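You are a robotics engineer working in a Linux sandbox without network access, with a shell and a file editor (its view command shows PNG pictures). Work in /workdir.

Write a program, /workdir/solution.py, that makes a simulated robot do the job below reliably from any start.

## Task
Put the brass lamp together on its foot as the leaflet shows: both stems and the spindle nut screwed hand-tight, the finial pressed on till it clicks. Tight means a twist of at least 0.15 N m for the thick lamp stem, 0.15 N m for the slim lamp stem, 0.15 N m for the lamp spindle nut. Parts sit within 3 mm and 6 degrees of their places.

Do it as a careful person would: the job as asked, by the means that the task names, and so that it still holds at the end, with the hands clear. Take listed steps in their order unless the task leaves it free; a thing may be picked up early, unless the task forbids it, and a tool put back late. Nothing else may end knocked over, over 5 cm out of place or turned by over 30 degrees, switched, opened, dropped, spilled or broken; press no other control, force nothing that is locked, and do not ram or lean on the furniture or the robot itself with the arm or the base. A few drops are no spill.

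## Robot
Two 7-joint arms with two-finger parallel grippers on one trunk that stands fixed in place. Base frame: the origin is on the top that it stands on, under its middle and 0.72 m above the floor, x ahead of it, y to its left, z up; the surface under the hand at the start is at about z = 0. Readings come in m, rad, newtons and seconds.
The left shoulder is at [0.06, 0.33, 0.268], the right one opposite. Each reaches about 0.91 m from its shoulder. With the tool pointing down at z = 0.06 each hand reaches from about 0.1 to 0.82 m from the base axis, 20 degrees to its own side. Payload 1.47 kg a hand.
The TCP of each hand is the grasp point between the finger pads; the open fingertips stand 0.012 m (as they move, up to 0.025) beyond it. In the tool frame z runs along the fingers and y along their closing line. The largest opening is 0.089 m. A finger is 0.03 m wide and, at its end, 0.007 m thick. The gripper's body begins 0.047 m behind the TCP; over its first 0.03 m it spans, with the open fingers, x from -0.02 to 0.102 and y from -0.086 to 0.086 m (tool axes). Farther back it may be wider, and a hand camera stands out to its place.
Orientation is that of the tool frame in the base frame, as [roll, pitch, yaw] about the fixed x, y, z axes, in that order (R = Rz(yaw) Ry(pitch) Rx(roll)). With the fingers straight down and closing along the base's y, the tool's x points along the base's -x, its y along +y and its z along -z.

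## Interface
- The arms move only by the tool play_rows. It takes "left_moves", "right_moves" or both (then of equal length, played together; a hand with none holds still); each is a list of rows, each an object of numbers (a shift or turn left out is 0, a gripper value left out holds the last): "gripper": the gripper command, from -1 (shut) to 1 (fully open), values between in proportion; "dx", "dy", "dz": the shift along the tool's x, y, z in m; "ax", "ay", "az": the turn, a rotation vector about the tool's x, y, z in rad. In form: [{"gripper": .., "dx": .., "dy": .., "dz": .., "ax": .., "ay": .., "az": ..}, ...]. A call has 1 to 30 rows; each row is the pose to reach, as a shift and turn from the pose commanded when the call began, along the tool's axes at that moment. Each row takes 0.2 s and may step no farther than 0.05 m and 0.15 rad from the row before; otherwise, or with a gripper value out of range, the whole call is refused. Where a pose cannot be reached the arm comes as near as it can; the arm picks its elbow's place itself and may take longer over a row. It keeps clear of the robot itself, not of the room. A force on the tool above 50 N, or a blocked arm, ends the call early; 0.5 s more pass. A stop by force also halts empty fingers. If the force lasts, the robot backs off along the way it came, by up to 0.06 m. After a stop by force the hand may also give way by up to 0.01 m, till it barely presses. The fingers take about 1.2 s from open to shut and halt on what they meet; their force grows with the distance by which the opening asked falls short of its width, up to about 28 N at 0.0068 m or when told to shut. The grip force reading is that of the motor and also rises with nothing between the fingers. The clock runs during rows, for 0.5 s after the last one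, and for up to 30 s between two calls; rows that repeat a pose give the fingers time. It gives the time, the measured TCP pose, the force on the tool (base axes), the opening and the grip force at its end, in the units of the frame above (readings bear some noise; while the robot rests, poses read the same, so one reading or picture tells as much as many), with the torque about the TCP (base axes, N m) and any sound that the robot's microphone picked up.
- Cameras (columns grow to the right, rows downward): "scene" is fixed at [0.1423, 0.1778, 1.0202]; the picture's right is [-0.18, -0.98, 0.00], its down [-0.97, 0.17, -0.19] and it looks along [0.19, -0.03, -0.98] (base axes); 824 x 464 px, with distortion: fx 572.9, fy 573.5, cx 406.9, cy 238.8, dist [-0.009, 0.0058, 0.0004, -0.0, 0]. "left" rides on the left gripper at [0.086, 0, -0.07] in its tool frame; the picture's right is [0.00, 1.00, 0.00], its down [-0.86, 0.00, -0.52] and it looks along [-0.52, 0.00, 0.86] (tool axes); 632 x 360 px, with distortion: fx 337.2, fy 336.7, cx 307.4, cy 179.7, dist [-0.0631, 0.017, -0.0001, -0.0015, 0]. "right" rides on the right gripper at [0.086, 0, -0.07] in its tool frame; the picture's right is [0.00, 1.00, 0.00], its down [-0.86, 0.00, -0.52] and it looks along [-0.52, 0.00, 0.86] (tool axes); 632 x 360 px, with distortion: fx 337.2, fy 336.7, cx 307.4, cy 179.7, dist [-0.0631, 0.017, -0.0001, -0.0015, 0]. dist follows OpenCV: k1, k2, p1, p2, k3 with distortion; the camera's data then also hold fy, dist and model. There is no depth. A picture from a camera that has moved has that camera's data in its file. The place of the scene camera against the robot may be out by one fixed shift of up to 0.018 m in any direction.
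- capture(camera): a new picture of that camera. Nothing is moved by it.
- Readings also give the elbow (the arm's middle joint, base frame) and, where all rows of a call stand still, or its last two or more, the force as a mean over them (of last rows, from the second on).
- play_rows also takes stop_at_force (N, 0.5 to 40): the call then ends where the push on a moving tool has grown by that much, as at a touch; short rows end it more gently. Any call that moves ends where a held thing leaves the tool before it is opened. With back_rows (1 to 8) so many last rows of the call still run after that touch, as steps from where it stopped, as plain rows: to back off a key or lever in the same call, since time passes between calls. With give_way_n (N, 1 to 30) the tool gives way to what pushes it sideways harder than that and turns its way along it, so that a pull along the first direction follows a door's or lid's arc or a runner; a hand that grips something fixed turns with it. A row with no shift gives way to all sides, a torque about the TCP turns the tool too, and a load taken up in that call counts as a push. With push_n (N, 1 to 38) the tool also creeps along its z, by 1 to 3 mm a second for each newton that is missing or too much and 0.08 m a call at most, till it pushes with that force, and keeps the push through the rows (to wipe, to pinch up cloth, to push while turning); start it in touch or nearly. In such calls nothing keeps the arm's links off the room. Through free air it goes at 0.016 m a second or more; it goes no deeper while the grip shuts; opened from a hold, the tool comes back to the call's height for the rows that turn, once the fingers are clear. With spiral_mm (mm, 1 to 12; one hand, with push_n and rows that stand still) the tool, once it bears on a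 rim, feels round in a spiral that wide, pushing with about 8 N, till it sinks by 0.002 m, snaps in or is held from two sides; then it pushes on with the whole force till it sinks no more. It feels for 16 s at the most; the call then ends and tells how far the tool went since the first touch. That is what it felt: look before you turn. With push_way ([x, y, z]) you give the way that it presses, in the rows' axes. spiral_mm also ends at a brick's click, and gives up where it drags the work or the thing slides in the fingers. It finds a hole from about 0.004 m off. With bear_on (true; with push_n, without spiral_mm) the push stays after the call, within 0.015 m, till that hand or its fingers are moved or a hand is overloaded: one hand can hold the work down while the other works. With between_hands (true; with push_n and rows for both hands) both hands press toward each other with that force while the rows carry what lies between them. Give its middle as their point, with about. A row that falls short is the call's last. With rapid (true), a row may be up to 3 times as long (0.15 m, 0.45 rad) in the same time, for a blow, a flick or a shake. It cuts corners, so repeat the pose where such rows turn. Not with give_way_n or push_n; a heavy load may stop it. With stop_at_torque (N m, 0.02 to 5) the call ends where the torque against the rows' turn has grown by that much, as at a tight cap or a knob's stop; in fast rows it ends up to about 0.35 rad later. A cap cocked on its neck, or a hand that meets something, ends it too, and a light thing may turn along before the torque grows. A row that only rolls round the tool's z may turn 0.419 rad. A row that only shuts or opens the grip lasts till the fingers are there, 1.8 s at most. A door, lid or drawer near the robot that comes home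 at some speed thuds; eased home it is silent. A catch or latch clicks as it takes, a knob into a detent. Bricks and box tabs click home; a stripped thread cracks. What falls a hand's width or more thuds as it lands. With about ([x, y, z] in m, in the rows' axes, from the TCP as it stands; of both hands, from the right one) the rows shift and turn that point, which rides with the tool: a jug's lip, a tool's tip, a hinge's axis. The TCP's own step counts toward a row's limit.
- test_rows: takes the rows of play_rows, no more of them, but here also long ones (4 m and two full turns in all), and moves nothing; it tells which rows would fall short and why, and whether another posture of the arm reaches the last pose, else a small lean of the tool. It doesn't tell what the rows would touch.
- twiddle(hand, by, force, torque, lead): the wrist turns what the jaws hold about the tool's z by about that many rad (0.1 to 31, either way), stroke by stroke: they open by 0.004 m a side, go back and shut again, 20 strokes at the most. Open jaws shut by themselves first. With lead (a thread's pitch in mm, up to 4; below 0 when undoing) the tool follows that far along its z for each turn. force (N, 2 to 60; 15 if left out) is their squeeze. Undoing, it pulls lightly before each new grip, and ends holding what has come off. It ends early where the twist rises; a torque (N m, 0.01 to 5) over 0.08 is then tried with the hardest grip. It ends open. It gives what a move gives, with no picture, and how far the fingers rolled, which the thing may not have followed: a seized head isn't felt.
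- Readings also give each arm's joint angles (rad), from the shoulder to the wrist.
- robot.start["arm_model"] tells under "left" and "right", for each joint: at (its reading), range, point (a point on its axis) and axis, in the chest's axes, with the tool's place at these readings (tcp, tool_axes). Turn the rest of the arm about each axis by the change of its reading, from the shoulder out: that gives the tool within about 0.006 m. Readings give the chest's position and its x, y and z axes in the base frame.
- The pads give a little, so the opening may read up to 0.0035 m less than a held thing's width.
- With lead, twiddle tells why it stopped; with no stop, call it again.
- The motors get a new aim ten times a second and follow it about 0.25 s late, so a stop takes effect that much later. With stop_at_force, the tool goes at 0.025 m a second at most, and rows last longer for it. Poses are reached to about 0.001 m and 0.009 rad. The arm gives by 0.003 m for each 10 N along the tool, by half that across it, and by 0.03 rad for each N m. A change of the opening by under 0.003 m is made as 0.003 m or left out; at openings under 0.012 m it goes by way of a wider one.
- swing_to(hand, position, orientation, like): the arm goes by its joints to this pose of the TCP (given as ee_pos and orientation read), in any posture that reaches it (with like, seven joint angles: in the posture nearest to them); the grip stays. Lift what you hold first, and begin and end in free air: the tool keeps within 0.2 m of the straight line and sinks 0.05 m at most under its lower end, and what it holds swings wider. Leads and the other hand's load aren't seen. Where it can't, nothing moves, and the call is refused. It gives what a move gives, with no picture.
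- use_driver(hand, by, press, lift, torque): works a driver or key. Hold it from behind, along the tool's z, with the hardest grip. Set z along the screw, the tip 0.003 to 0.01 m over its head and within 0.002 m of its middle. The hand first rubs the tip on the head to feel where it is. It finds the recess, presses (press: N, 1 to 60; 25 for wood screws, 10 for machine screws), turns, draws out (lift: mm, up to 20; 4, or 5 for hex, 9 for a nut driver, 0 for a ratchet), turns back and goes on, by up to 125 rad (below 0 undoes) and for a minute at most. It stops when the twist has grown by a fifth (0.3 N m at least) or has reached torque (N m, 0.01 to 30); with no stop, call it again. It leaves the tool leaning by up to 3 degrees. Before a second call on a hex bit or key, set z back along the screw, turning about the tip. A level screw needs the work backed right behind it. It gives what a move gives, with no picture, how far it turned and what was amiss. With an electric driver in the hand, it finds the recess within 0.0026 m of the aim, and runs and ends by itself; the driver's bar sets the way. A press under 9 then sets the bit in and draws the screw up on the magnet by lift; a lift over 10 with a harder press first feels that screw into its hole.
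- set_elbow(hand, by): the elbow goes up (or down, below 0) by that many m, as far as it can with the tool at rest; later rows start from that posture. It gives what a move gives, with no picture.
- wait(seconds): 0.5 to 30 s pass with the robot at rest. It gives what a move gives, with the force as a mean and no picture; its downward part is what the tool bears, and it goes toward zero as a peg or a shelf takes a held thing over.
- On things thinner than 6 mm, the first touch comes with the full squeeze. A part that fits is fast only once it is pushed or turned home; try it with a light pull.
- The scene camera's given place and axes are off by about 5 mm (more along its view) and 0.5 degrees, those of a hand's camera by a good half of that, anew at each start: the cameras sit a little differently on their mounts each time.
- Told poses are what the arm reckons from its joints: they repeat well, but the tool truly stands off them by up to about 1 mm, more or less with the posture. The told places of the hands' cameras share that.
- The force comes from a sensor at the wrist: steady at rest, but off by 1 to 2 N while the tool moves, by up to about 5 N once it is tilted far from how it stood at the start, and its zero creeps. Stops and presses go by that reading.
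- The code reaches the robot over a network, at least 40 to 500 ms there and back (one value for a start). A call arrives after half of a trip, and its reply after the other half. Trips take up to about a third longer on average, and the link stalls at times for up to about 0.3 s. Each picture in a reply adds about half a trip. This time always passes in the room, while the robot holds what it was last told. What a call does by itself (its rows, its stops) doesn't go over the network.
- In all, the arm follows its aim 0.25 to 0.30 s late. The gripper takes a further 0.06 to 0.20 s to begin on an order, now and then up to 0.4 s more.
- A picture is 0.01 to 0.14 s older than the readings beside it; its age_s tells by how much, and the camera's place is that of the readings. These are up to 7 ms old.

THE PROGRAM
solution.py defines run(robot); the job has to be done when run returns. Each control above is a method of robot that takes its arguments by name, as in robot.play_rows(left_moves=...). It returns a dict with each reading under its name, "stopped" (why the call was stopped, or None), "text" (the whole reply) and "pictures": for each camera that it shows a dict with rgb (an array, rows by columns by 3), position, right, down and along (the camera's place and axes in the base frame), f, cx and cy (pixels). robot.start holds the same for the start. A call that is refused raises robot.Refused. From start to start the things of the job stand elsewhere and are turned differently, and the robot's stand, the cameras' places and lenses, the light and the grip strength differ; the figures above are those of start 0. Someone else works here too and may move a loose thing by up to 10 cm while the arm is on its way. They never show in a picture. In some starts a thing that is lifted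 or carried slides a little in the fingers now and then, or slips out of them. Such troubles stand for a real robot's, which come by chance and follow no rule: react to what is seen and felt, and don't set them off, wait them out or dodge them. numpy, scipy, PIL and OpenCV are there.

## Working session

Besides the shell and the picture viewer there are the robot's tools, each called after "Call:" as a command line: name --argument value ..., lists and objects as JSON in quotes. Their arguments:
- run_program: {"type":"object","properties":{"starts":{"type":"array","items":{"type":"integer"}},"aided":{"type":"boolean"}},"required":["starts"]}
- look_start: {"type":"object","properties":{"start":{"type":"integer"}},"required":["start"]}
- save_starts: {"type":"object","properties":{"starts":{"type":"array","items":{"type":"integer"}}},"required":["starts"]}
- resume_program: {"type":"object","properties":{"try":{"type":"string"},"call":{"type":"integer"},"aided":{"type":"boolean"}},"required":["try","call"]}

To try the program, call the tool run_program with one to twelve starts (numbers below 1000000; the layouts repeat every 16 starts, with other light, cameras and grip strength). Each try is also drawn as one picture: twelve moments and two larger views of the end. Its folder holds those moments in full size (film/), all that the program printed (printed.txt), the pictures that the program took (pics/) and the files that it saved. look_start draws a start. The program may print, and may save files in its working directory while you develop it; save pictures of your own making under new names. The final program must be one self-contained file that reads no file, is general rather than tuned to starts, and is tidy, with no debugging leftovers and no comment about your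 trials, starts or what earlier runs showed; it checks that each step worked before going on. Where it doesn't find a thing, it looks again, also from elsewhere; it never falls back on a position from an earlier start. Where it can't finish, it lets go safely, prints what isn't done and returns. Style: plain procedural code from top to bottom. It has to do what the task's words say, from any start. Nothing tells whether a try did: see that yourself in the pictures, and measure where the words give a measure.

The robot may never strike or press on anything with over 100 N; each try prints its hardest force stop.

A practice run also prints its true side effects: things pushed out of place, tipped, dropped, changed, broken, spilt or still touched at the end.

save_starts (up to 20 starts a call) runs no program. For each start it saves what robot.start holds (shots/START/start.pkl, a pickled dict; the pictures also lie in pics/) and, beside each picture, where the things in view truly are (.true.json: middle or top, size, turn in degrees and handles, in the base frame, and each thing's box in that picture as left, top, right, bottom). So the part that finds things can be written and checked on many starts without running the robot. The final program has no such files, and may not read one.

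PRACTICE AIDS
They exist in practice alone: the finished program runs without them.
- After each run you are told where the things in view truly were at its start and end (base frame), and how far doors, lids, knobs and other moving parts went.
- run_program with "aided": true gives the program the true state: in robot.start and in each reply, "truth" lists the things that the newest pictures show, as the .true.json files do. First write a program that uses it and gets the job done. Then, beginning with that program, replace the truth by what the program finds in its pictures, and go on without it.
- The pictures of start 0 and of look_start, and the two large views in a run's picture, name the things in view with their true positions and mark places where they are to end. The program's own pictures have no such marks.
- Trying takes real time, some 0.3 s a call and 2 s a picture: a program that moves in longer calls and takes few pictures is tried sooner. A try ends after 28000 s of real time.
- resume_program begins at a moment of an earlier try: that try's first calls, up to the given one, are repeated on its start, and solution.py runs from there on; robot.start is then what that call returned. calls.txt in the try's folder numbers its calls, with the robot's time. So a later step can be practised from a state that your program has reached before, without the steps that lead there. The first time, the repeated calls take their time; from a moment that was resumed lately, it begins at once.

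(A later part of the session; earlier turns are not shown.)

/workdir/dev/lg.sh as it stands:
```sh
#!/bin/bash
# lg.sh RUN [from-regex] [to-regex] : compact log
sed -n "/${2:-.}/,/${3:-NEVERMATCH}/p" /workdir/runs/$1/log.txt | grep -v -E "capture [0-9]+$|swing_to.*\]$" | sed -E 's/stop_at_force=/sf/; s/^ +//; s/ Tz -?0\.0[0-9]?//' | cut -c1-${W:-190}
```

```bash
cd /workdir; cat src/c_vision.py
```

```text
# ---------------------------------------------------------------- seeing

def pixel_rays(picture, pixels):
    lens = np.array([[picture['f'], 0, picture['cx']], [0, picture['fy'], picture['cy']], [0, 0, 1]])
    flat = cv2.undistortPoints(np.float64(pixels).reshape(-1, 1, 2), lens, np.array(picture['dist']))[:, 0]
    rays = np.column_stack([flat, np.ones(len(flat))])
    return rays / np.linalg.norm(rays, axis=1, keepdims=True)


def camera_pose(view, mount=None):
    """Where the camera stood, with the measured error of its mount taken out."""
    mount = S['mount'] if mount is None else mount
    axes = np.array([view['right'], view['down'], view['along']]).T
    return view['position'] + axes @ mount[:3], axes @ turn(mount[3:] / 0.3)


def project(view, points):
    eye, axes = camera_pose(view)
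    local = (points - eye) @ axes
    x, y = np.moveaxis(np.clip(local[..., :2] / np.maximum(local[..., 2:], 1e-3), -3, 3), -1, 0)
    k1, k2, p1, p2, _ = view['dist']
    r2 = x * x + y * y
    scale = 1 + k1 * r2 + k2 * r2 * r2 + 2 * p1 * y + 2 * p2 * x
    return np.stack([view['cx'] + view['f'] * (x * scale + p2 * r2),
                     view['cy'] + view['fy'] * (y * scale + p1 * r2)], -1).astype(np.float32)


def outlines_of(mask):
    return list(cv2.findContours(np.uint8(mask), cv2.RETR_EXTERNAL, cv2.CHAIN_APPROX_NONE)[0])


def study(picture, pose=None, width=None):
    """A picture with its brass and its blue marked, what the fingers leave free, and rays along the brass's edges."""
    view = dict(picture)
    red, green, blue = np.moveaxis(cv2.GaussianBlur(np.float32(picture['rgb']), (0, 0), 0.7), -1, 0)
    rows, columns = red.shape
    view['blue'] = (blue > 1.3 * red + 5) & (blue > 1.1 * green)
    view['rays'] = pixel_rays(picture, np.stack(np.meshgrid(np.arange(columns), np.arange(rows)), -1))
    free = np.pad(np.ones((rows - 8, columns - 8), np.uint8), 4)
    for side in (-1, 1) if pose else ():
        tip = fingertip(width) + 0.002
        box = np.array([(x, side * (width / 2 + y), z) for x in (-0.017, 0.017)
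                        for y, z in ((-0.002, tip), (0.009, tip), (-0.002, -0.03), (0.022, -0.03))])
        cv2.fillConvexPoly(free, cv2.convexHull(np.int32(project(view, pose[0] + box @ pose[1].T))), 0)
    view['free'] = free > 0

    light = red + green + 2 * blue + 40
    yellow = (red + green - 2 * blue) / light
    # Brass that mirrors the board looks grey, so against the board all that isn't blue and joins brass counts as brass.
    patches = [patch for patch in outlines_of(cv2.erode(np.uint8(view['blue']), np.ones((7, 7)))) if len(patch) > 200]
    board = np.zeros((rows, columns), np.uint8)
    if patches:
        cv2.fillConvexPoly(board, cv2.convexHull(np.vstack(patches)), 1)
    labels = cv2.connectedComponents(np.uint8(yellow > np.where(board, -0.05, 0.19)))[1]
    contours = outlines_of(np.bincount(labels.ravel(), yellow.ravel() > 0.19)[labels] > 20)
    brass = cv2.drawContours(np.zeros((rows, columns), np.uint8), contours, -1, 1, -1)
    x, y = np.vstack([np.zeros((1, 1, 2), int)] + contours)[:, 0].T
    slope = np.stack(np.gradient(cv2.GaussianBlur(np.float32(brass), (0, 0), 1.5))[::-1], -1)[y, x]
    outward = -slope / (np.linalg.norm(slope, axis=1, keepdims=True) + 1e-9)
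    steps = np.arange(-3, 3.1, 0.5)
    across = np.float32(np.column_stack([x, y])[:, None] + steps[:, None] * outward[:, None])
    yellow, light = (cv2.remap(image, across, None, cv2.INTER_LINEAR) for image in (yellow, light))
    fall = np.maximum(-np.diff(yellow, axis=1) * (light[:, 1:] + light[:, :-1]), 0) ** 3 + 1e-9
    edge = np.column_stack([x, y]) + outward * (fall @ (steps[1:] - 0.25) / fall.sum(1))[:, None]
    view['edge'] = pixel_rays(picture, edge)[view['free'][y, x]]
    view['brass'] = brass > 0
    return view


def toward(part, view, rays, margin):
    """Which of the view's rays pass near a part."""
    eye, axes = camera_pose(view)
    way = (middle(part) - eye) @ axes
    return rays @ way > np.sqrt(max(way @ way - (SHAPE[part['name']]['size'] + margin) ** 2, 0))


def edge_rays(part, view, margin):
    rays = view['edge'][toward(part, view, view['edge'], margin)]
    return rays[::len(rays) // 200 + 1]


def adjust(gaps, slack, gates):
    """The change, each entry about within its slack, that closes the gaps; gaps over the gate count less and less."""
    change = np.zeros(len(slack))
    prior = np.diag((0.002 / np.array(slack)) ** 2)
    for gate in gates:
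        now = gaps(change)
        slopes = np.column_stack([gaps(change + 2e-4 * unit) - gaps(change - 2e-4 * unit)
                                  for unit in np.eye(len(slack))]) / 4e-4
        weighted = slopes.T / (1 + (now / gate) ** 2) ** 2
        change -= np.linalg.solve(weighted @ slopes + prior, weighted @ now + prior @ change)
    return change


def moved(part, change):
    """A part shifted by change[:3] and turned about its middle by change[3:], given as arcs of 0.03 m radius."""
    rotation = turn(change[3:] / 0.03)
    return dict(part, p=middle(part) + change[:3] + rotation @ (part['p'] - middle(part)), R=rotation @ part['R'])


def rest_gap(part):
    """How far the part is from resting on the table or the board."""
    axis = part['R'][:, 2]
    down = axis * axis[2] - UP
    return floor_gaps(part['p'] + SHAPE[part['name']]['outline'] @ [axis, down / (np.linalg.norm(down) + 1e-6)]).min()


def fit(part, views, ways, slack=0.01, resting=False):
    """Moves a part along the given ways (rows of shift and turn) till its outline lies on the edges in the views."""
    sights = []
    for view in views:
        eye, axes = camera_pose(view)
        sights.append((eye, edge_rays(part, view, 0.012) @ axes.T))

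    def gaps(change):
        trial = moved(part, change @ ways)
        rest = np.full(200, rest_gap(trial) / 2) if resting else []
        return np.concatenate([rest] + [ray_gaps(trial, *sight) for sight in sights])

    gates = [0.008, 0.006, 0.004, 0.003, 0.002, 0.002, 0.0015, 0.001, 0.001]
    return moved(part, adjust(gaps, np.broadcast_to(slack, len(ways)), gates) @ ways)


def likeness(part, views):
    """From 0 to 1: how far the part's picture is brass, times how closely the edges about it follow its outline."""
    filled, followed = [], []
    for view in views:
        eye, axes = camera_pose(view)
        near = np.flatnonzero(toward(part, view, view['rays'], 0) & view['free'].ravel())
        near = near[::len(near) // 1000 + 1]
        filled += list(view['brass'].ravel()[near[ray_gaps(part, eye, view['rays'][near] @ axes.T) < 0]])
        gaps = ray_gaps(part, eye, edge_rays(part, view, 0.005) @ axes.T)
        blur = 0.0005 + np.linalg.norm(middle(part) - eye) / view['f']
        followed += list(np.exp(-(gaps[gaps < 0.005] / blur) ** 2))
    return np.sum(filled) / (len(filled) + 3) * np.sum(followed) / (len(followed) + 3)


def grid(centre, reach):
    steps = np.arange(-reach, reach + 0.001, 0.002)
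    return centre + np.stack(np.meshgrid(steps, steps, [0]), -1)[:, :, 0]


def chart(views, key, cells):
    """For each cell, the share of the views that show this colour there."""
    total = count = np.zeros(cells.shape[:2], np.float32)
    for view in views:
        pixels = project(view, cells)
        count = count + cv2.remap(np.float32(view['free']), pixels, None, cv2.INTER_LINEAR)
        total = total + cv2.remap(np.float32(view['free'] & view[key]), pixels, None, cv2.INTER_LINEAR)
    return total / np.maximum(count, 1)


def find_board(views):
    cells = grid((0.35, 0, BOARD_TOP), 0.7)
    blue = cv2.morphologyEx(np.uint8(chart(views, 'blue', cells) > 0.5), cv2.MORPH_OPEN, np.ones((5, 5)))
    contours = [contour for contour in outlines_of(blue) if cv2.contourArea(contour) > 2500]
    if not contours:
        return None
    x, y = max(contours, key=cv2.contourArea)[:, 0].T
    centre, size, angle = cv2.minAreaRect(np.float32(cells[y, x, :2]))
    quarters = round(angle / 90)
    return {'p': np.array([*centre, 0]), 'R': about('z', angle - 90 * quarters),
            'half': np.roll(size, quarters) / 2 + 0.001}


def over_board(points):
    """How far inside the board's edge the points lie, seen from above."""
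    board = S['board']
    return (board['half'] - np.abs((points - board['p']) @ board['R'])[..., :2]).min(-1)


def searched(points):
    """Which points lie near the board and short of the leaflet, whose drawings look like brass too."""
    ahead = (points - S['board']['p']) @ S['board']['R'][:, 0]
    return (over_board(points) > -0.16) & (ahead < S['board']['half'][0] + LEAFLET)


def resting_turns(name):
    standing = about('z', np.arange(0, 72, 8) if name == 'bowl' else np.zeros(1))
    if name in ('lamp', 'dish', 'bowl', 'collar'):
        return standing
    return np.concatenate([standing, about('z', np.arange(0, 360, 15)) @ about('y', 90)])


def guesses(names, views, spot):
    """The resting poses of these parts whose shadows best match the brass about a spot, the best first."""
    centre = np.array([*spot[:2], 0.02])
    brass, cells, patch = chart(views, 'brass', grid(centre, 0.106)), grid(centre, 0.026), grid(0, 0.08)
    found = []
    for name, R in [(name, R) for name in names for R in resting_turns(name)]:
        offset = -R[:, 2] * SHAPE[name]['waist']
        gap = distance({'name': name, 'p': offset, 'R': R}, patch)
        inside, rim = gap < 0.0005, (gap > 0.003) & (gap < 0.009)
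        match = cv2.matchTemplate(brass, np.float32(inside / inside.sum() - 0.8 * rim / rim.sum()), cv2.TM_CCORR)
        cell = cells.reshape(-1, 3)[match.argmax()]
        height = BOARD_TOP * (over_board(cell) > 0) + (1 - R[2, 2]) * SHAPE[name]['radius']
        found.append((match.max(), {'name': name, 'p': np.array([*(cell + offset)[:2], height]), 'R': R}))
    found.sort(key=lambda item: -item[0])
    best = []
    for match, part in found:
        new = all(part['name'] != other['name'] or part['R'][:, 2] @ other['R'][:, 2] < 0.3 for other in best)
        if new and match > 0.6 * found[0][0]:
            best.append(part)
    return best


def stood(part, floor):
    """The part set exactly upright at this height."""
    return dict(part, p=np.array([*middle(part)[:2], floor]),
                R=about('z', np.degrees(np.arctan2(part['R'][1, 0], part['R'][0, 0]))))


FREE, FLAT = np.eye(6), np.eye(6)[[0, 1, 5]]


def locate(guess, views):
    """Fits a part to the views. One that stands about upright, clear of the board's edge, stands exactly so."""
    part = fit(guess, views, FREE, [0.02, 0.02, 0.01, 0.02, 0.02, 0.02], resting=True)
    if part['name'] in FLAT_PARTS and part['R'][2, 2] < 0:
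        part = dict(part, p=2 * middle(part) - part['p'], R=part['R'] @ DOWN)
    inside = over_board(middle(part))
    floor = BOARD_TOP if inside > 0 else 0
    if part['R'][2, 2] > 0.9 and abs(part['p'][2] - floor) < 0.012:
        level = fit(stood(part, floor), views, FLAT)
        if likeness(level, views) > likeness(part, views) * (0.6 if abs(inside) > 0.01 else 0.9):
            return level
    return part


def without(view, parts):
    """The view with the pictures of these parts blanked out."""
    eye, axes = camera_pose(view)
    free, edge = np.uint8(view['free']), view['edge']
    circle = about('z', np.arange(0, 360, 12))[:, :, 0]
    for part in parts:
        growth = 1 + SPOUT_GROWTH * (part['name'] == 'bowl')
        rings = [height * UP + (growth * radius + 0.003) * circle for height, radius in SHAPE[part['name']]['outline']]
        pixels = np.int32(project(view, part['p'] + np.array(rings) @ part['R'].T))
        for pair in zip(pixels, pixels[1:]) if (middle(part) - eye) @ axes[:, 2] > 0.03 else ():
            cv2.fillConvexPoly(free, cv2.convexHull(np.vstack(pair)), 0)
        edge = edge[ray_gaps(part, eye, edge @ axes.T) > 0.002]
    return dict(view, free=free > 0, edge=edge)


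def rated(poses, views):
    """Fits each of the guessed poses to the views, and gives them with their likeness, the best first."""
    fits = [locate(guess, views) for guess in poses]
    return sorted(((likeness(part, views), part) for part in fits if searched(middle(part))), key=lambda item: -item[0])


def identify(names, views, spot):
    """Fits for the brass about a spot; among them leaning ones, as a part may rest on its tip or the board's edge."""
    fits = rated(guesses(names, views, spot)[:7], views)
    return fits + rated([moved(part, np.r_[0, 0, 0, np.cross(arc * UP, part['R'][:, 2])])
                         for _, part in fits[:2] if not upright(part) for arc in (-0.011, 0.011)], views)


def scan(names, views):
    """For each patch of brass in the views that may be one of these parts, the largest first: its fits."""
    cells = grid(S['board']['p'] + 0.02 * UP, 0.42)
    untried, patches = searched(cells), []
    for _ in range(len(names) + 6):
        brass = untried * cv2.GaussianBlur(untried * chart(views, 'brass', cells), (0, 0), 8)
        if brass.max() < 0.07:
            break
        spot = cells.reshape(-1, 3)[brass.argmax()]
        untried &= np.linalg.norm(cells - spot, axis=-1) > 0.018
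        fits = rated(guesses(names, views, spot)[:4], views)
        if fits and fits[0][0] > 0.15:
            patches.append(fits)
            views = [without(view, [fits[0][1]]) for view in views]
    return patches


def choose(patches, least):
    """Gives each patch one part's name, and each name to one patch, the best likeness first."""
    found = {}
    for score, part in sorted(sum(patches, []), key=lambda item: -item[0]):
        apart = all(distance(other, middle(part)[None, None]) > 0.002 for other in found.values())
        if score > least and apart and part['name'] not in found:
            found[part['name']] = part
    return found


def calibrate(views, parts):
    """Measures the error of the hand camera's mount from views of upright parts from several sides."""
    mount = S['mount']
    parts = [stood(part, BOARD_TOP) for part in parts]
    sights = [(k, view, edge_rays(part, view, 0.008)) for k, part in enumerate(parts) for view in views]

    def gaps(change):
        trials = [moved(part, shift @ FLAT[:2]) for part, shift in zip(parts, change[6:].reshape(-1, 2))]
        poses = [camera_pose(view, mount + change[:6]) for _, view, _ in sights]
        return np.concatenate([ray_gaps(trials[k], eye, rays @ axes.T)
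                               for (k, _, rays), (eye, axes) in zip(sights, poses)])

    gates = [0.006, 0.004, 0.002, 0.001, 0.001, 0.0007]
    S['mount'] = mount + adjust(gaps, [0.003] * 6 + [0.01] * 2 * len(parts), gates)[:6]
```

```bash
cd /workdir; W=170 dev/lg.sh 020_start119 "> put_on nut" "> put_on finial" | sed -n '/> seat/,$p' | head -60; diff dev/src_020/h_task.py src/h_task.py | sed -n '1,200p' | grep -n -A25 "is_fast" | head -80
```

```text
> seat
399 t867 7xdx-1.7,dy1e+02,dz3.5 [299.2 328.1 252.2] F -0.2 -1.1 -1.6 w24.8/27.1 h32.8
400 t868 4xdx0.36,dz19 sf4 [299.5 327.7 233.6] F -0.4 -1.3 -1.6 w24.8/27.1 h14.2
401 t870 18xdz17 sf3 [300.1 327.3 228.0] F -0.4 -1.7 -0.3 w24.8/26.2 h8.6 STOP 8: force
402 t888 1x push_n=8 spiral_mm=4 [300.1 327.3 227.9] F -0.9 -3.8 6.9 w24.8/26.7 h8.5 the left tool went since the first touch: [0.0, 0.0, -0.0001]
403 t889 2xdz-7.3 [299.0 328.1 230.3] F -0.5 -1.0 -2.0 w24.8/26.3 h10.9
404 t890 1xdx2.4,dy-1.5,dz-2.9,az0.01 sf4 [301.6 327.7 233.2] F -0.4 -1.5 -1.6 w24.8/26.9 h13.8
405 t892 17xdz17 sf3 [301.4 327.3 228.7] F -0.8 -1.3 -0.2 w23.9/26.1 h9.3 STOP 8: force
406 t909 1x push_n=8 spiral_mm=4 [301.5 327.2 228.4] F -2.4 0.8 7.2 w23.9/26.1 h9.0 the left tool went since the first touch: [0.0001, -0.0001, -0.0002]
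407 t910 2xdz-7.3 [301.2 327.3 228.5] F 4.2 0.9 -7.0 w23.9/25.5 h9.1
408 t911 2xdx-3.7,dy2.4,dz-4.7 sf4 [300.7 326.6 228.8] F 3.8 0.9 -4.9 w23.9/25.7 h9.4 STOP 2: force
409 t929 1x push_n=8 spiral_mm=4 [301.9 327.2 228.3] F -3.1 -4.0 9.6 w23.9/26.0 h8.9 the left tool went since the first touch: [0.0002, 0.0, -0.0002]
410 t930 2xdz-7.5 [301.2 327.1 228.5] F 4.3 -3.2 -6.8 w23.9/26.3 h9.1
411 t931 2xdx-3.5,dy-1.2,dz-4.7 sf4 [300.5 327.7 228.9] F 4.1 -3.0 -4.7 w23.9/26.3 h9.5 STOP 2: force
412 t948 1x push_n=8 spiral_mm=4 [301.8 326.9 228.2] F -0.3 -0.4 6.9 w23.9/25.9 h8.8 the left tool went since the first touch: [0.0001, -0.0001, -0.0002]
413 t949 2xdz-7.7 [301.5 326.9 228.3] F 3.9 -1.1 -8.1 w23.9/25.4 h8.9
414 t950 2xdx-0.67,dy2.6,dz-4.9,az0.014 sf4 [300.3 326.3 228.9] F 4.7 -0.8 -2.5 w23.9/26.0 h9.5 STOP 2: force
415 t968 1x push_n=8 spiral_mm=4 [301.7 326.6 228.1] F -1.3 -4.1 7.6 w23.9/26.1 h8.7 the left tool went since the first touch: [0.0001, 0.0, -0.0002]
416 t969 2xdz-7.8 [300.6 327.2 228.5] F 4.1 -3.0 -7.8 w23.9/25.7 h9.1
417 t970 2xdz-18 [298.5 327.4 240.0] F -0.4 -1.4 -23.3 w23.9/25.5 h20.6
< seat False gap 20.6 truth [298.0 327.0 223.0] tilt 0
> set_down
like held_as_seen 0.43 nut mid [299.8 326.3 225.4] az -11 tilt 1.1 truth [298.0 327.0 223.0] tilt 0
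< held_as_seen base [1.8 0.0 34.9] axis [ 0.002 -0.001 -1.   ] -> base [1.8 0.0 34.9] axis [ 0.002 -0.001 -1.   ]
421 t974 swing_to [412.2 486.7 227.6] F -2.1 -2.3 -11.7 w24.5/26.1 q [-0.4, -0.3, -0.0, 2.4, 0.0, 1.1, -1.1] stops so far: 1, the hardest at 107 N stopped: the force on t
go FAILED
422 t975 30xdx-3.7,dy4.8,dz2e+02 sf3 [411.7 486.2 227.8] F 0.5 -0.8 -16.5 w24.5/25.9 stops so far: 1, the hardest at 107 N STOP 2: force
423 t977 1xgripper-0.15 [411.5 486.4 228.4] F -0.3 -1.3 0.1 w37.6/0.1 stops so far: 1, the hardest at 107 N
424 t979 4xdz-50 [411.6 485.8 277.6] F -0.6 -1.2 0.1 w37.6/0.0 stops so far: 1, the hardest at 107 N
< set_down None
> take nut
425 t980 1xgripper1 [411.8 485.7 277.6] F -0.6 -1.3 0.1 w88.7/0.0 stops so far: 1, the hardest at 107 N
426 t982 swing_to [441.7 443.3 314.1] F -0.3 -1.2 -0.1 w88.7/0.0 q [-0.3, -0.5, -0.0, 2.3, -0.0, 1.0, 0.1] stops so far: 1, the hardest at 107 N
427 t984 wait [441.7 443.5 313.9] F -0.4 -1.2 -0.2 w88.7/0.0 stops so far: 1, the hardest at 107 N
429 t986 swing_to [441.3 207.8 314.1] F -0.6 -1.1 0.1 w88.7/0.0 q [0.3, -0.5, 0.0, 2.3, 0.0, 1.0, -0.1] stops so far: 1, the hardest at 107 N
430 t987 wait [442.0 208.3 314.2] F -0.5 -1.2 0.2 w88.7/0.1 stops so far: 1, the hardest at 107 N
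432 t988 swing_to [279.1 181.2 313.6] F -0.4 -1.3 0.0 w88.7/0.1 q [0.5, -1.0, -0.0, 2.6, 0.1, 1.3, -0.6] stops so far: 1, the hardest at 107 N
433 t990 wait [279.3 181.2 313.5] F -0.3 -1.4 0.0 w88.7/0.0 stops so far: 1, the hardest at 107 N
435 t992 swing_to [278.8 471.6 313.9] F -0.5 -1.4 0.1 w88.7/0.0 q [-0.5, -1.0, 0.0, 2.6, -0.2, 1.3, 0.6] stops so far: 1, the hardest at 107 N
436 t993 wait [279.2 471.2 313.9] F -0.6 -1.3 0.1 w88.7/0.1 stops so far: 1, the hardest at 107 N
> survey
like survey 0.18 finial mid [410.7 354.4 21.3] az -121 tilt 90.5 truth [420.0 362.0 22.0] tilt 90
438 t1000 swing_to [570.4 169.6 98.8] F -0.2 -1.0 -0.1 w88.7/0.0 q [0.3, 0.2, 0.0, 2.4, 0.4, -0.0, -0.4] stops so far: 1, the hardest at 107 N
439 t1001 wait [570.2 169.3 99.0] F -0.6 -1.1 0.1 w88.7/0.0 stops so far: 1, the hardest at 107 N
441 t1002 swing_to [571.2 168.8 150.1] F -0.5 -0.8 0.0 w88.7/0.0 q [0.3, 0.1, -0.0, 2.4, 0.1, 0.1, -0.2] stops so far: 1, the hardest at 107 N
442 t1005 swing_to [579.6 136.5 138.1] F -0.4 -1.2 0.0 w88.7/0.0 q [0.3, 0.4, 0.0, 1.8, -0.0, 0.9, -2.1] stops so far: 1, the hardest at 107 N
443 t1006 wait [579.3 136.8 138.1] F -0.6 -1.2 -0.1 w88.7/0.0 stops so far: 1, the hardest at 107 N
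445 t1010 swing_to [421.8 350.3 113.7] F -0.6 -1.1 0.1 w88.7/0.1 q [-0.0, -0.2, -0.0, 2.6, -0.0, 0.7, -1.4] stops so far: 1, the hardest at 107 N
446 t1012 wait [422.3 349.9 113.7] F -0.6 -1.2 0.0 w88.7/0.1 stops so far: 1, the hardest at 107 N
448 t1015 swing_to [408.9 358.0 224.3] F -0.4 -1.3 -0.3 w88.7/0.0 q [-0.0, -0.6, 0.0, 2.7, -0.1, 0.8, 0.4] stops so far: 1, the hardest at 107 N
449 t1016 swing_to [409.2 357.6 114.3] F -0.5 -1.4 0.1 w88.7/0.0 q [-0.1, -0.4, 0.0, 2.8, -0.2, 0.4, 0.4] stops so far: 1, the hardest at 107 N
450 t1017 wait [409.3 357.7 114.7] F -0.4 -1.3 0.1 w88.7/0.1 stops so far: 1, the hardest at 107 N
< survey 
lamp mid [411.1 489.0 102.8] az 0 tilt 0.0 truth [411.0 488.0 34.0] tilt 0
finial mid [420.5 361.6 21.5] az -121 tilt 90.1 truth [420.0 362.0 22.0] tilt 90
452 t1020 1xgripper1 [409.3 357.7 114.7] F -0.5 -1.2 0.1 w88.7/0.1 stops so far: 1, the hardest at 107 N
453 t1022 swing_to [410.4 357.2 225.2] F -0.5 -1.3 0.0 w88.7/0.1 q [-0.0, -0.6, 0.0, 2.7, -0.1, 0.8, 0.4] stops so far: 1, the hardest at 107 N
454 t1024 swing_to [497.6 522.2 313.5] F -0.4 -1.2 0.1 w88.7/0.1 q [-0.4, -0.2, -0.0, 2.1, 0.0, 1.0, -0.1] stops so far: 1, the hardest at 107 N
455 t1025 wait [497.4 522.2 313.6] F -0.3 -1.1 0.2 w88.7/0.0 stops so far: 1, the hardest at 107 N
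457 t1028 swing_to [497.7 129.1 313.5] F -0.4 -1.6 0.2 w88.7/0.0 q [0.4, -0.2, 0.0, 2.1, -0.0, 1.0, 0.1] stops so far: 1, the hardest at 107 N
88:> def is_fast(rest, height):
89->     """Lifts the held part in small steps up to this height over its seat. True if it holds fast on the way."""
90->     for _ in range(30):
91->         force = reading('contact_force') - rest
92->         if force[2] < -4 or height_over_seat() > height or not holding():
93->             break
94->         shift(force * GIVE * (1, 1, force[2] > 0) + 0.002 * UP)
95->     return force[2] < -4 and holding()
96-> 
97-> 
98-153,154c189,190
99-<     """Feels the held part onto the lamp's stud, as far as it goes by itself. True if it is there."""
100-<     shape, R = SHAPE['lamp'], tool()[1]
101----
102->     """Feels the held part onto the lamp's stud, and starts its thread if it has one. True if it is there."""
103->     name, shape, R = S['held']['name'], SHAPE['lamp'], tool()[1]
104-157,158c193,194
105-<     rest = TRAVEL_MM.get(S['held']['name'], 0.5) / 1000 + 0.001
106-<     if not move(home + (stud + 0.025) * UP, R):
107----
108->     low = TRAVEL_MM[name] / 1000 + 0.001 if name in SCREWED else 0.0045
109->     if not move(home + (stud + 0.025) * UP, R, stop_at_force=15):
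110-160,164c196,200
111-<     for offset in 0.0025 * np.array([(0, 0, 0), (1, 0, 0), (-1, 0, 0), (0, 1, 0), (0, -1, 0)]):
112-<         if move(home + offset + (stud + 0.005) * UP, R, 0.005, stop_at_force=4):
113-<             move(home + offset - 0.003 * UP, R, 0.001, stop_at_force=3)
--
127:>         if down or is_fast(rest, stud + 0.005):
128->             ease(rest)
129->             return holding()
130-168,171c211
131-<         if height_over_seat() < rest + np.clip(touch - height_over_seat(), 0, 0.0015):
132-<             return True
133-<         shift((max(stud, touch) + 0.007 - height_over_seat()) * UP, 0.004)
134-<     shift(0.018 * UP)
135----
136->     shift(0.02 * UP, stop_at_force=6)
137-176,177c216,217
138-<     """Turns the part on in small steps, pressing the foot down meanwhile, till the wrist feels it hand-tight."""
139-<     rest = reading('wrist_torque')[2]
140----
141->     """Turns the part on in small steps till the wrist feels it hand-tight."""
142->     rest, twist = reading('wrist_torque')[2], 0
143-179d218
144-<     twists = [0]
145-181,183c220,222
146-<         play([{'az': 0.03}], push_n=8)
147-<         twists.append(reading('wrist_torque')[2] - rest)
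148-<         if min(twists[-2:]) > np.interp(step, [10, 20], [0.24, 0.19]):
149----
150->         play([{'az': 0.025}])
151->         twist = max(twist, reading('wrist_torque')[2] - rest)
152->         if twist > np.interp(step, [6, 20], [0.26, 0.18]):
```

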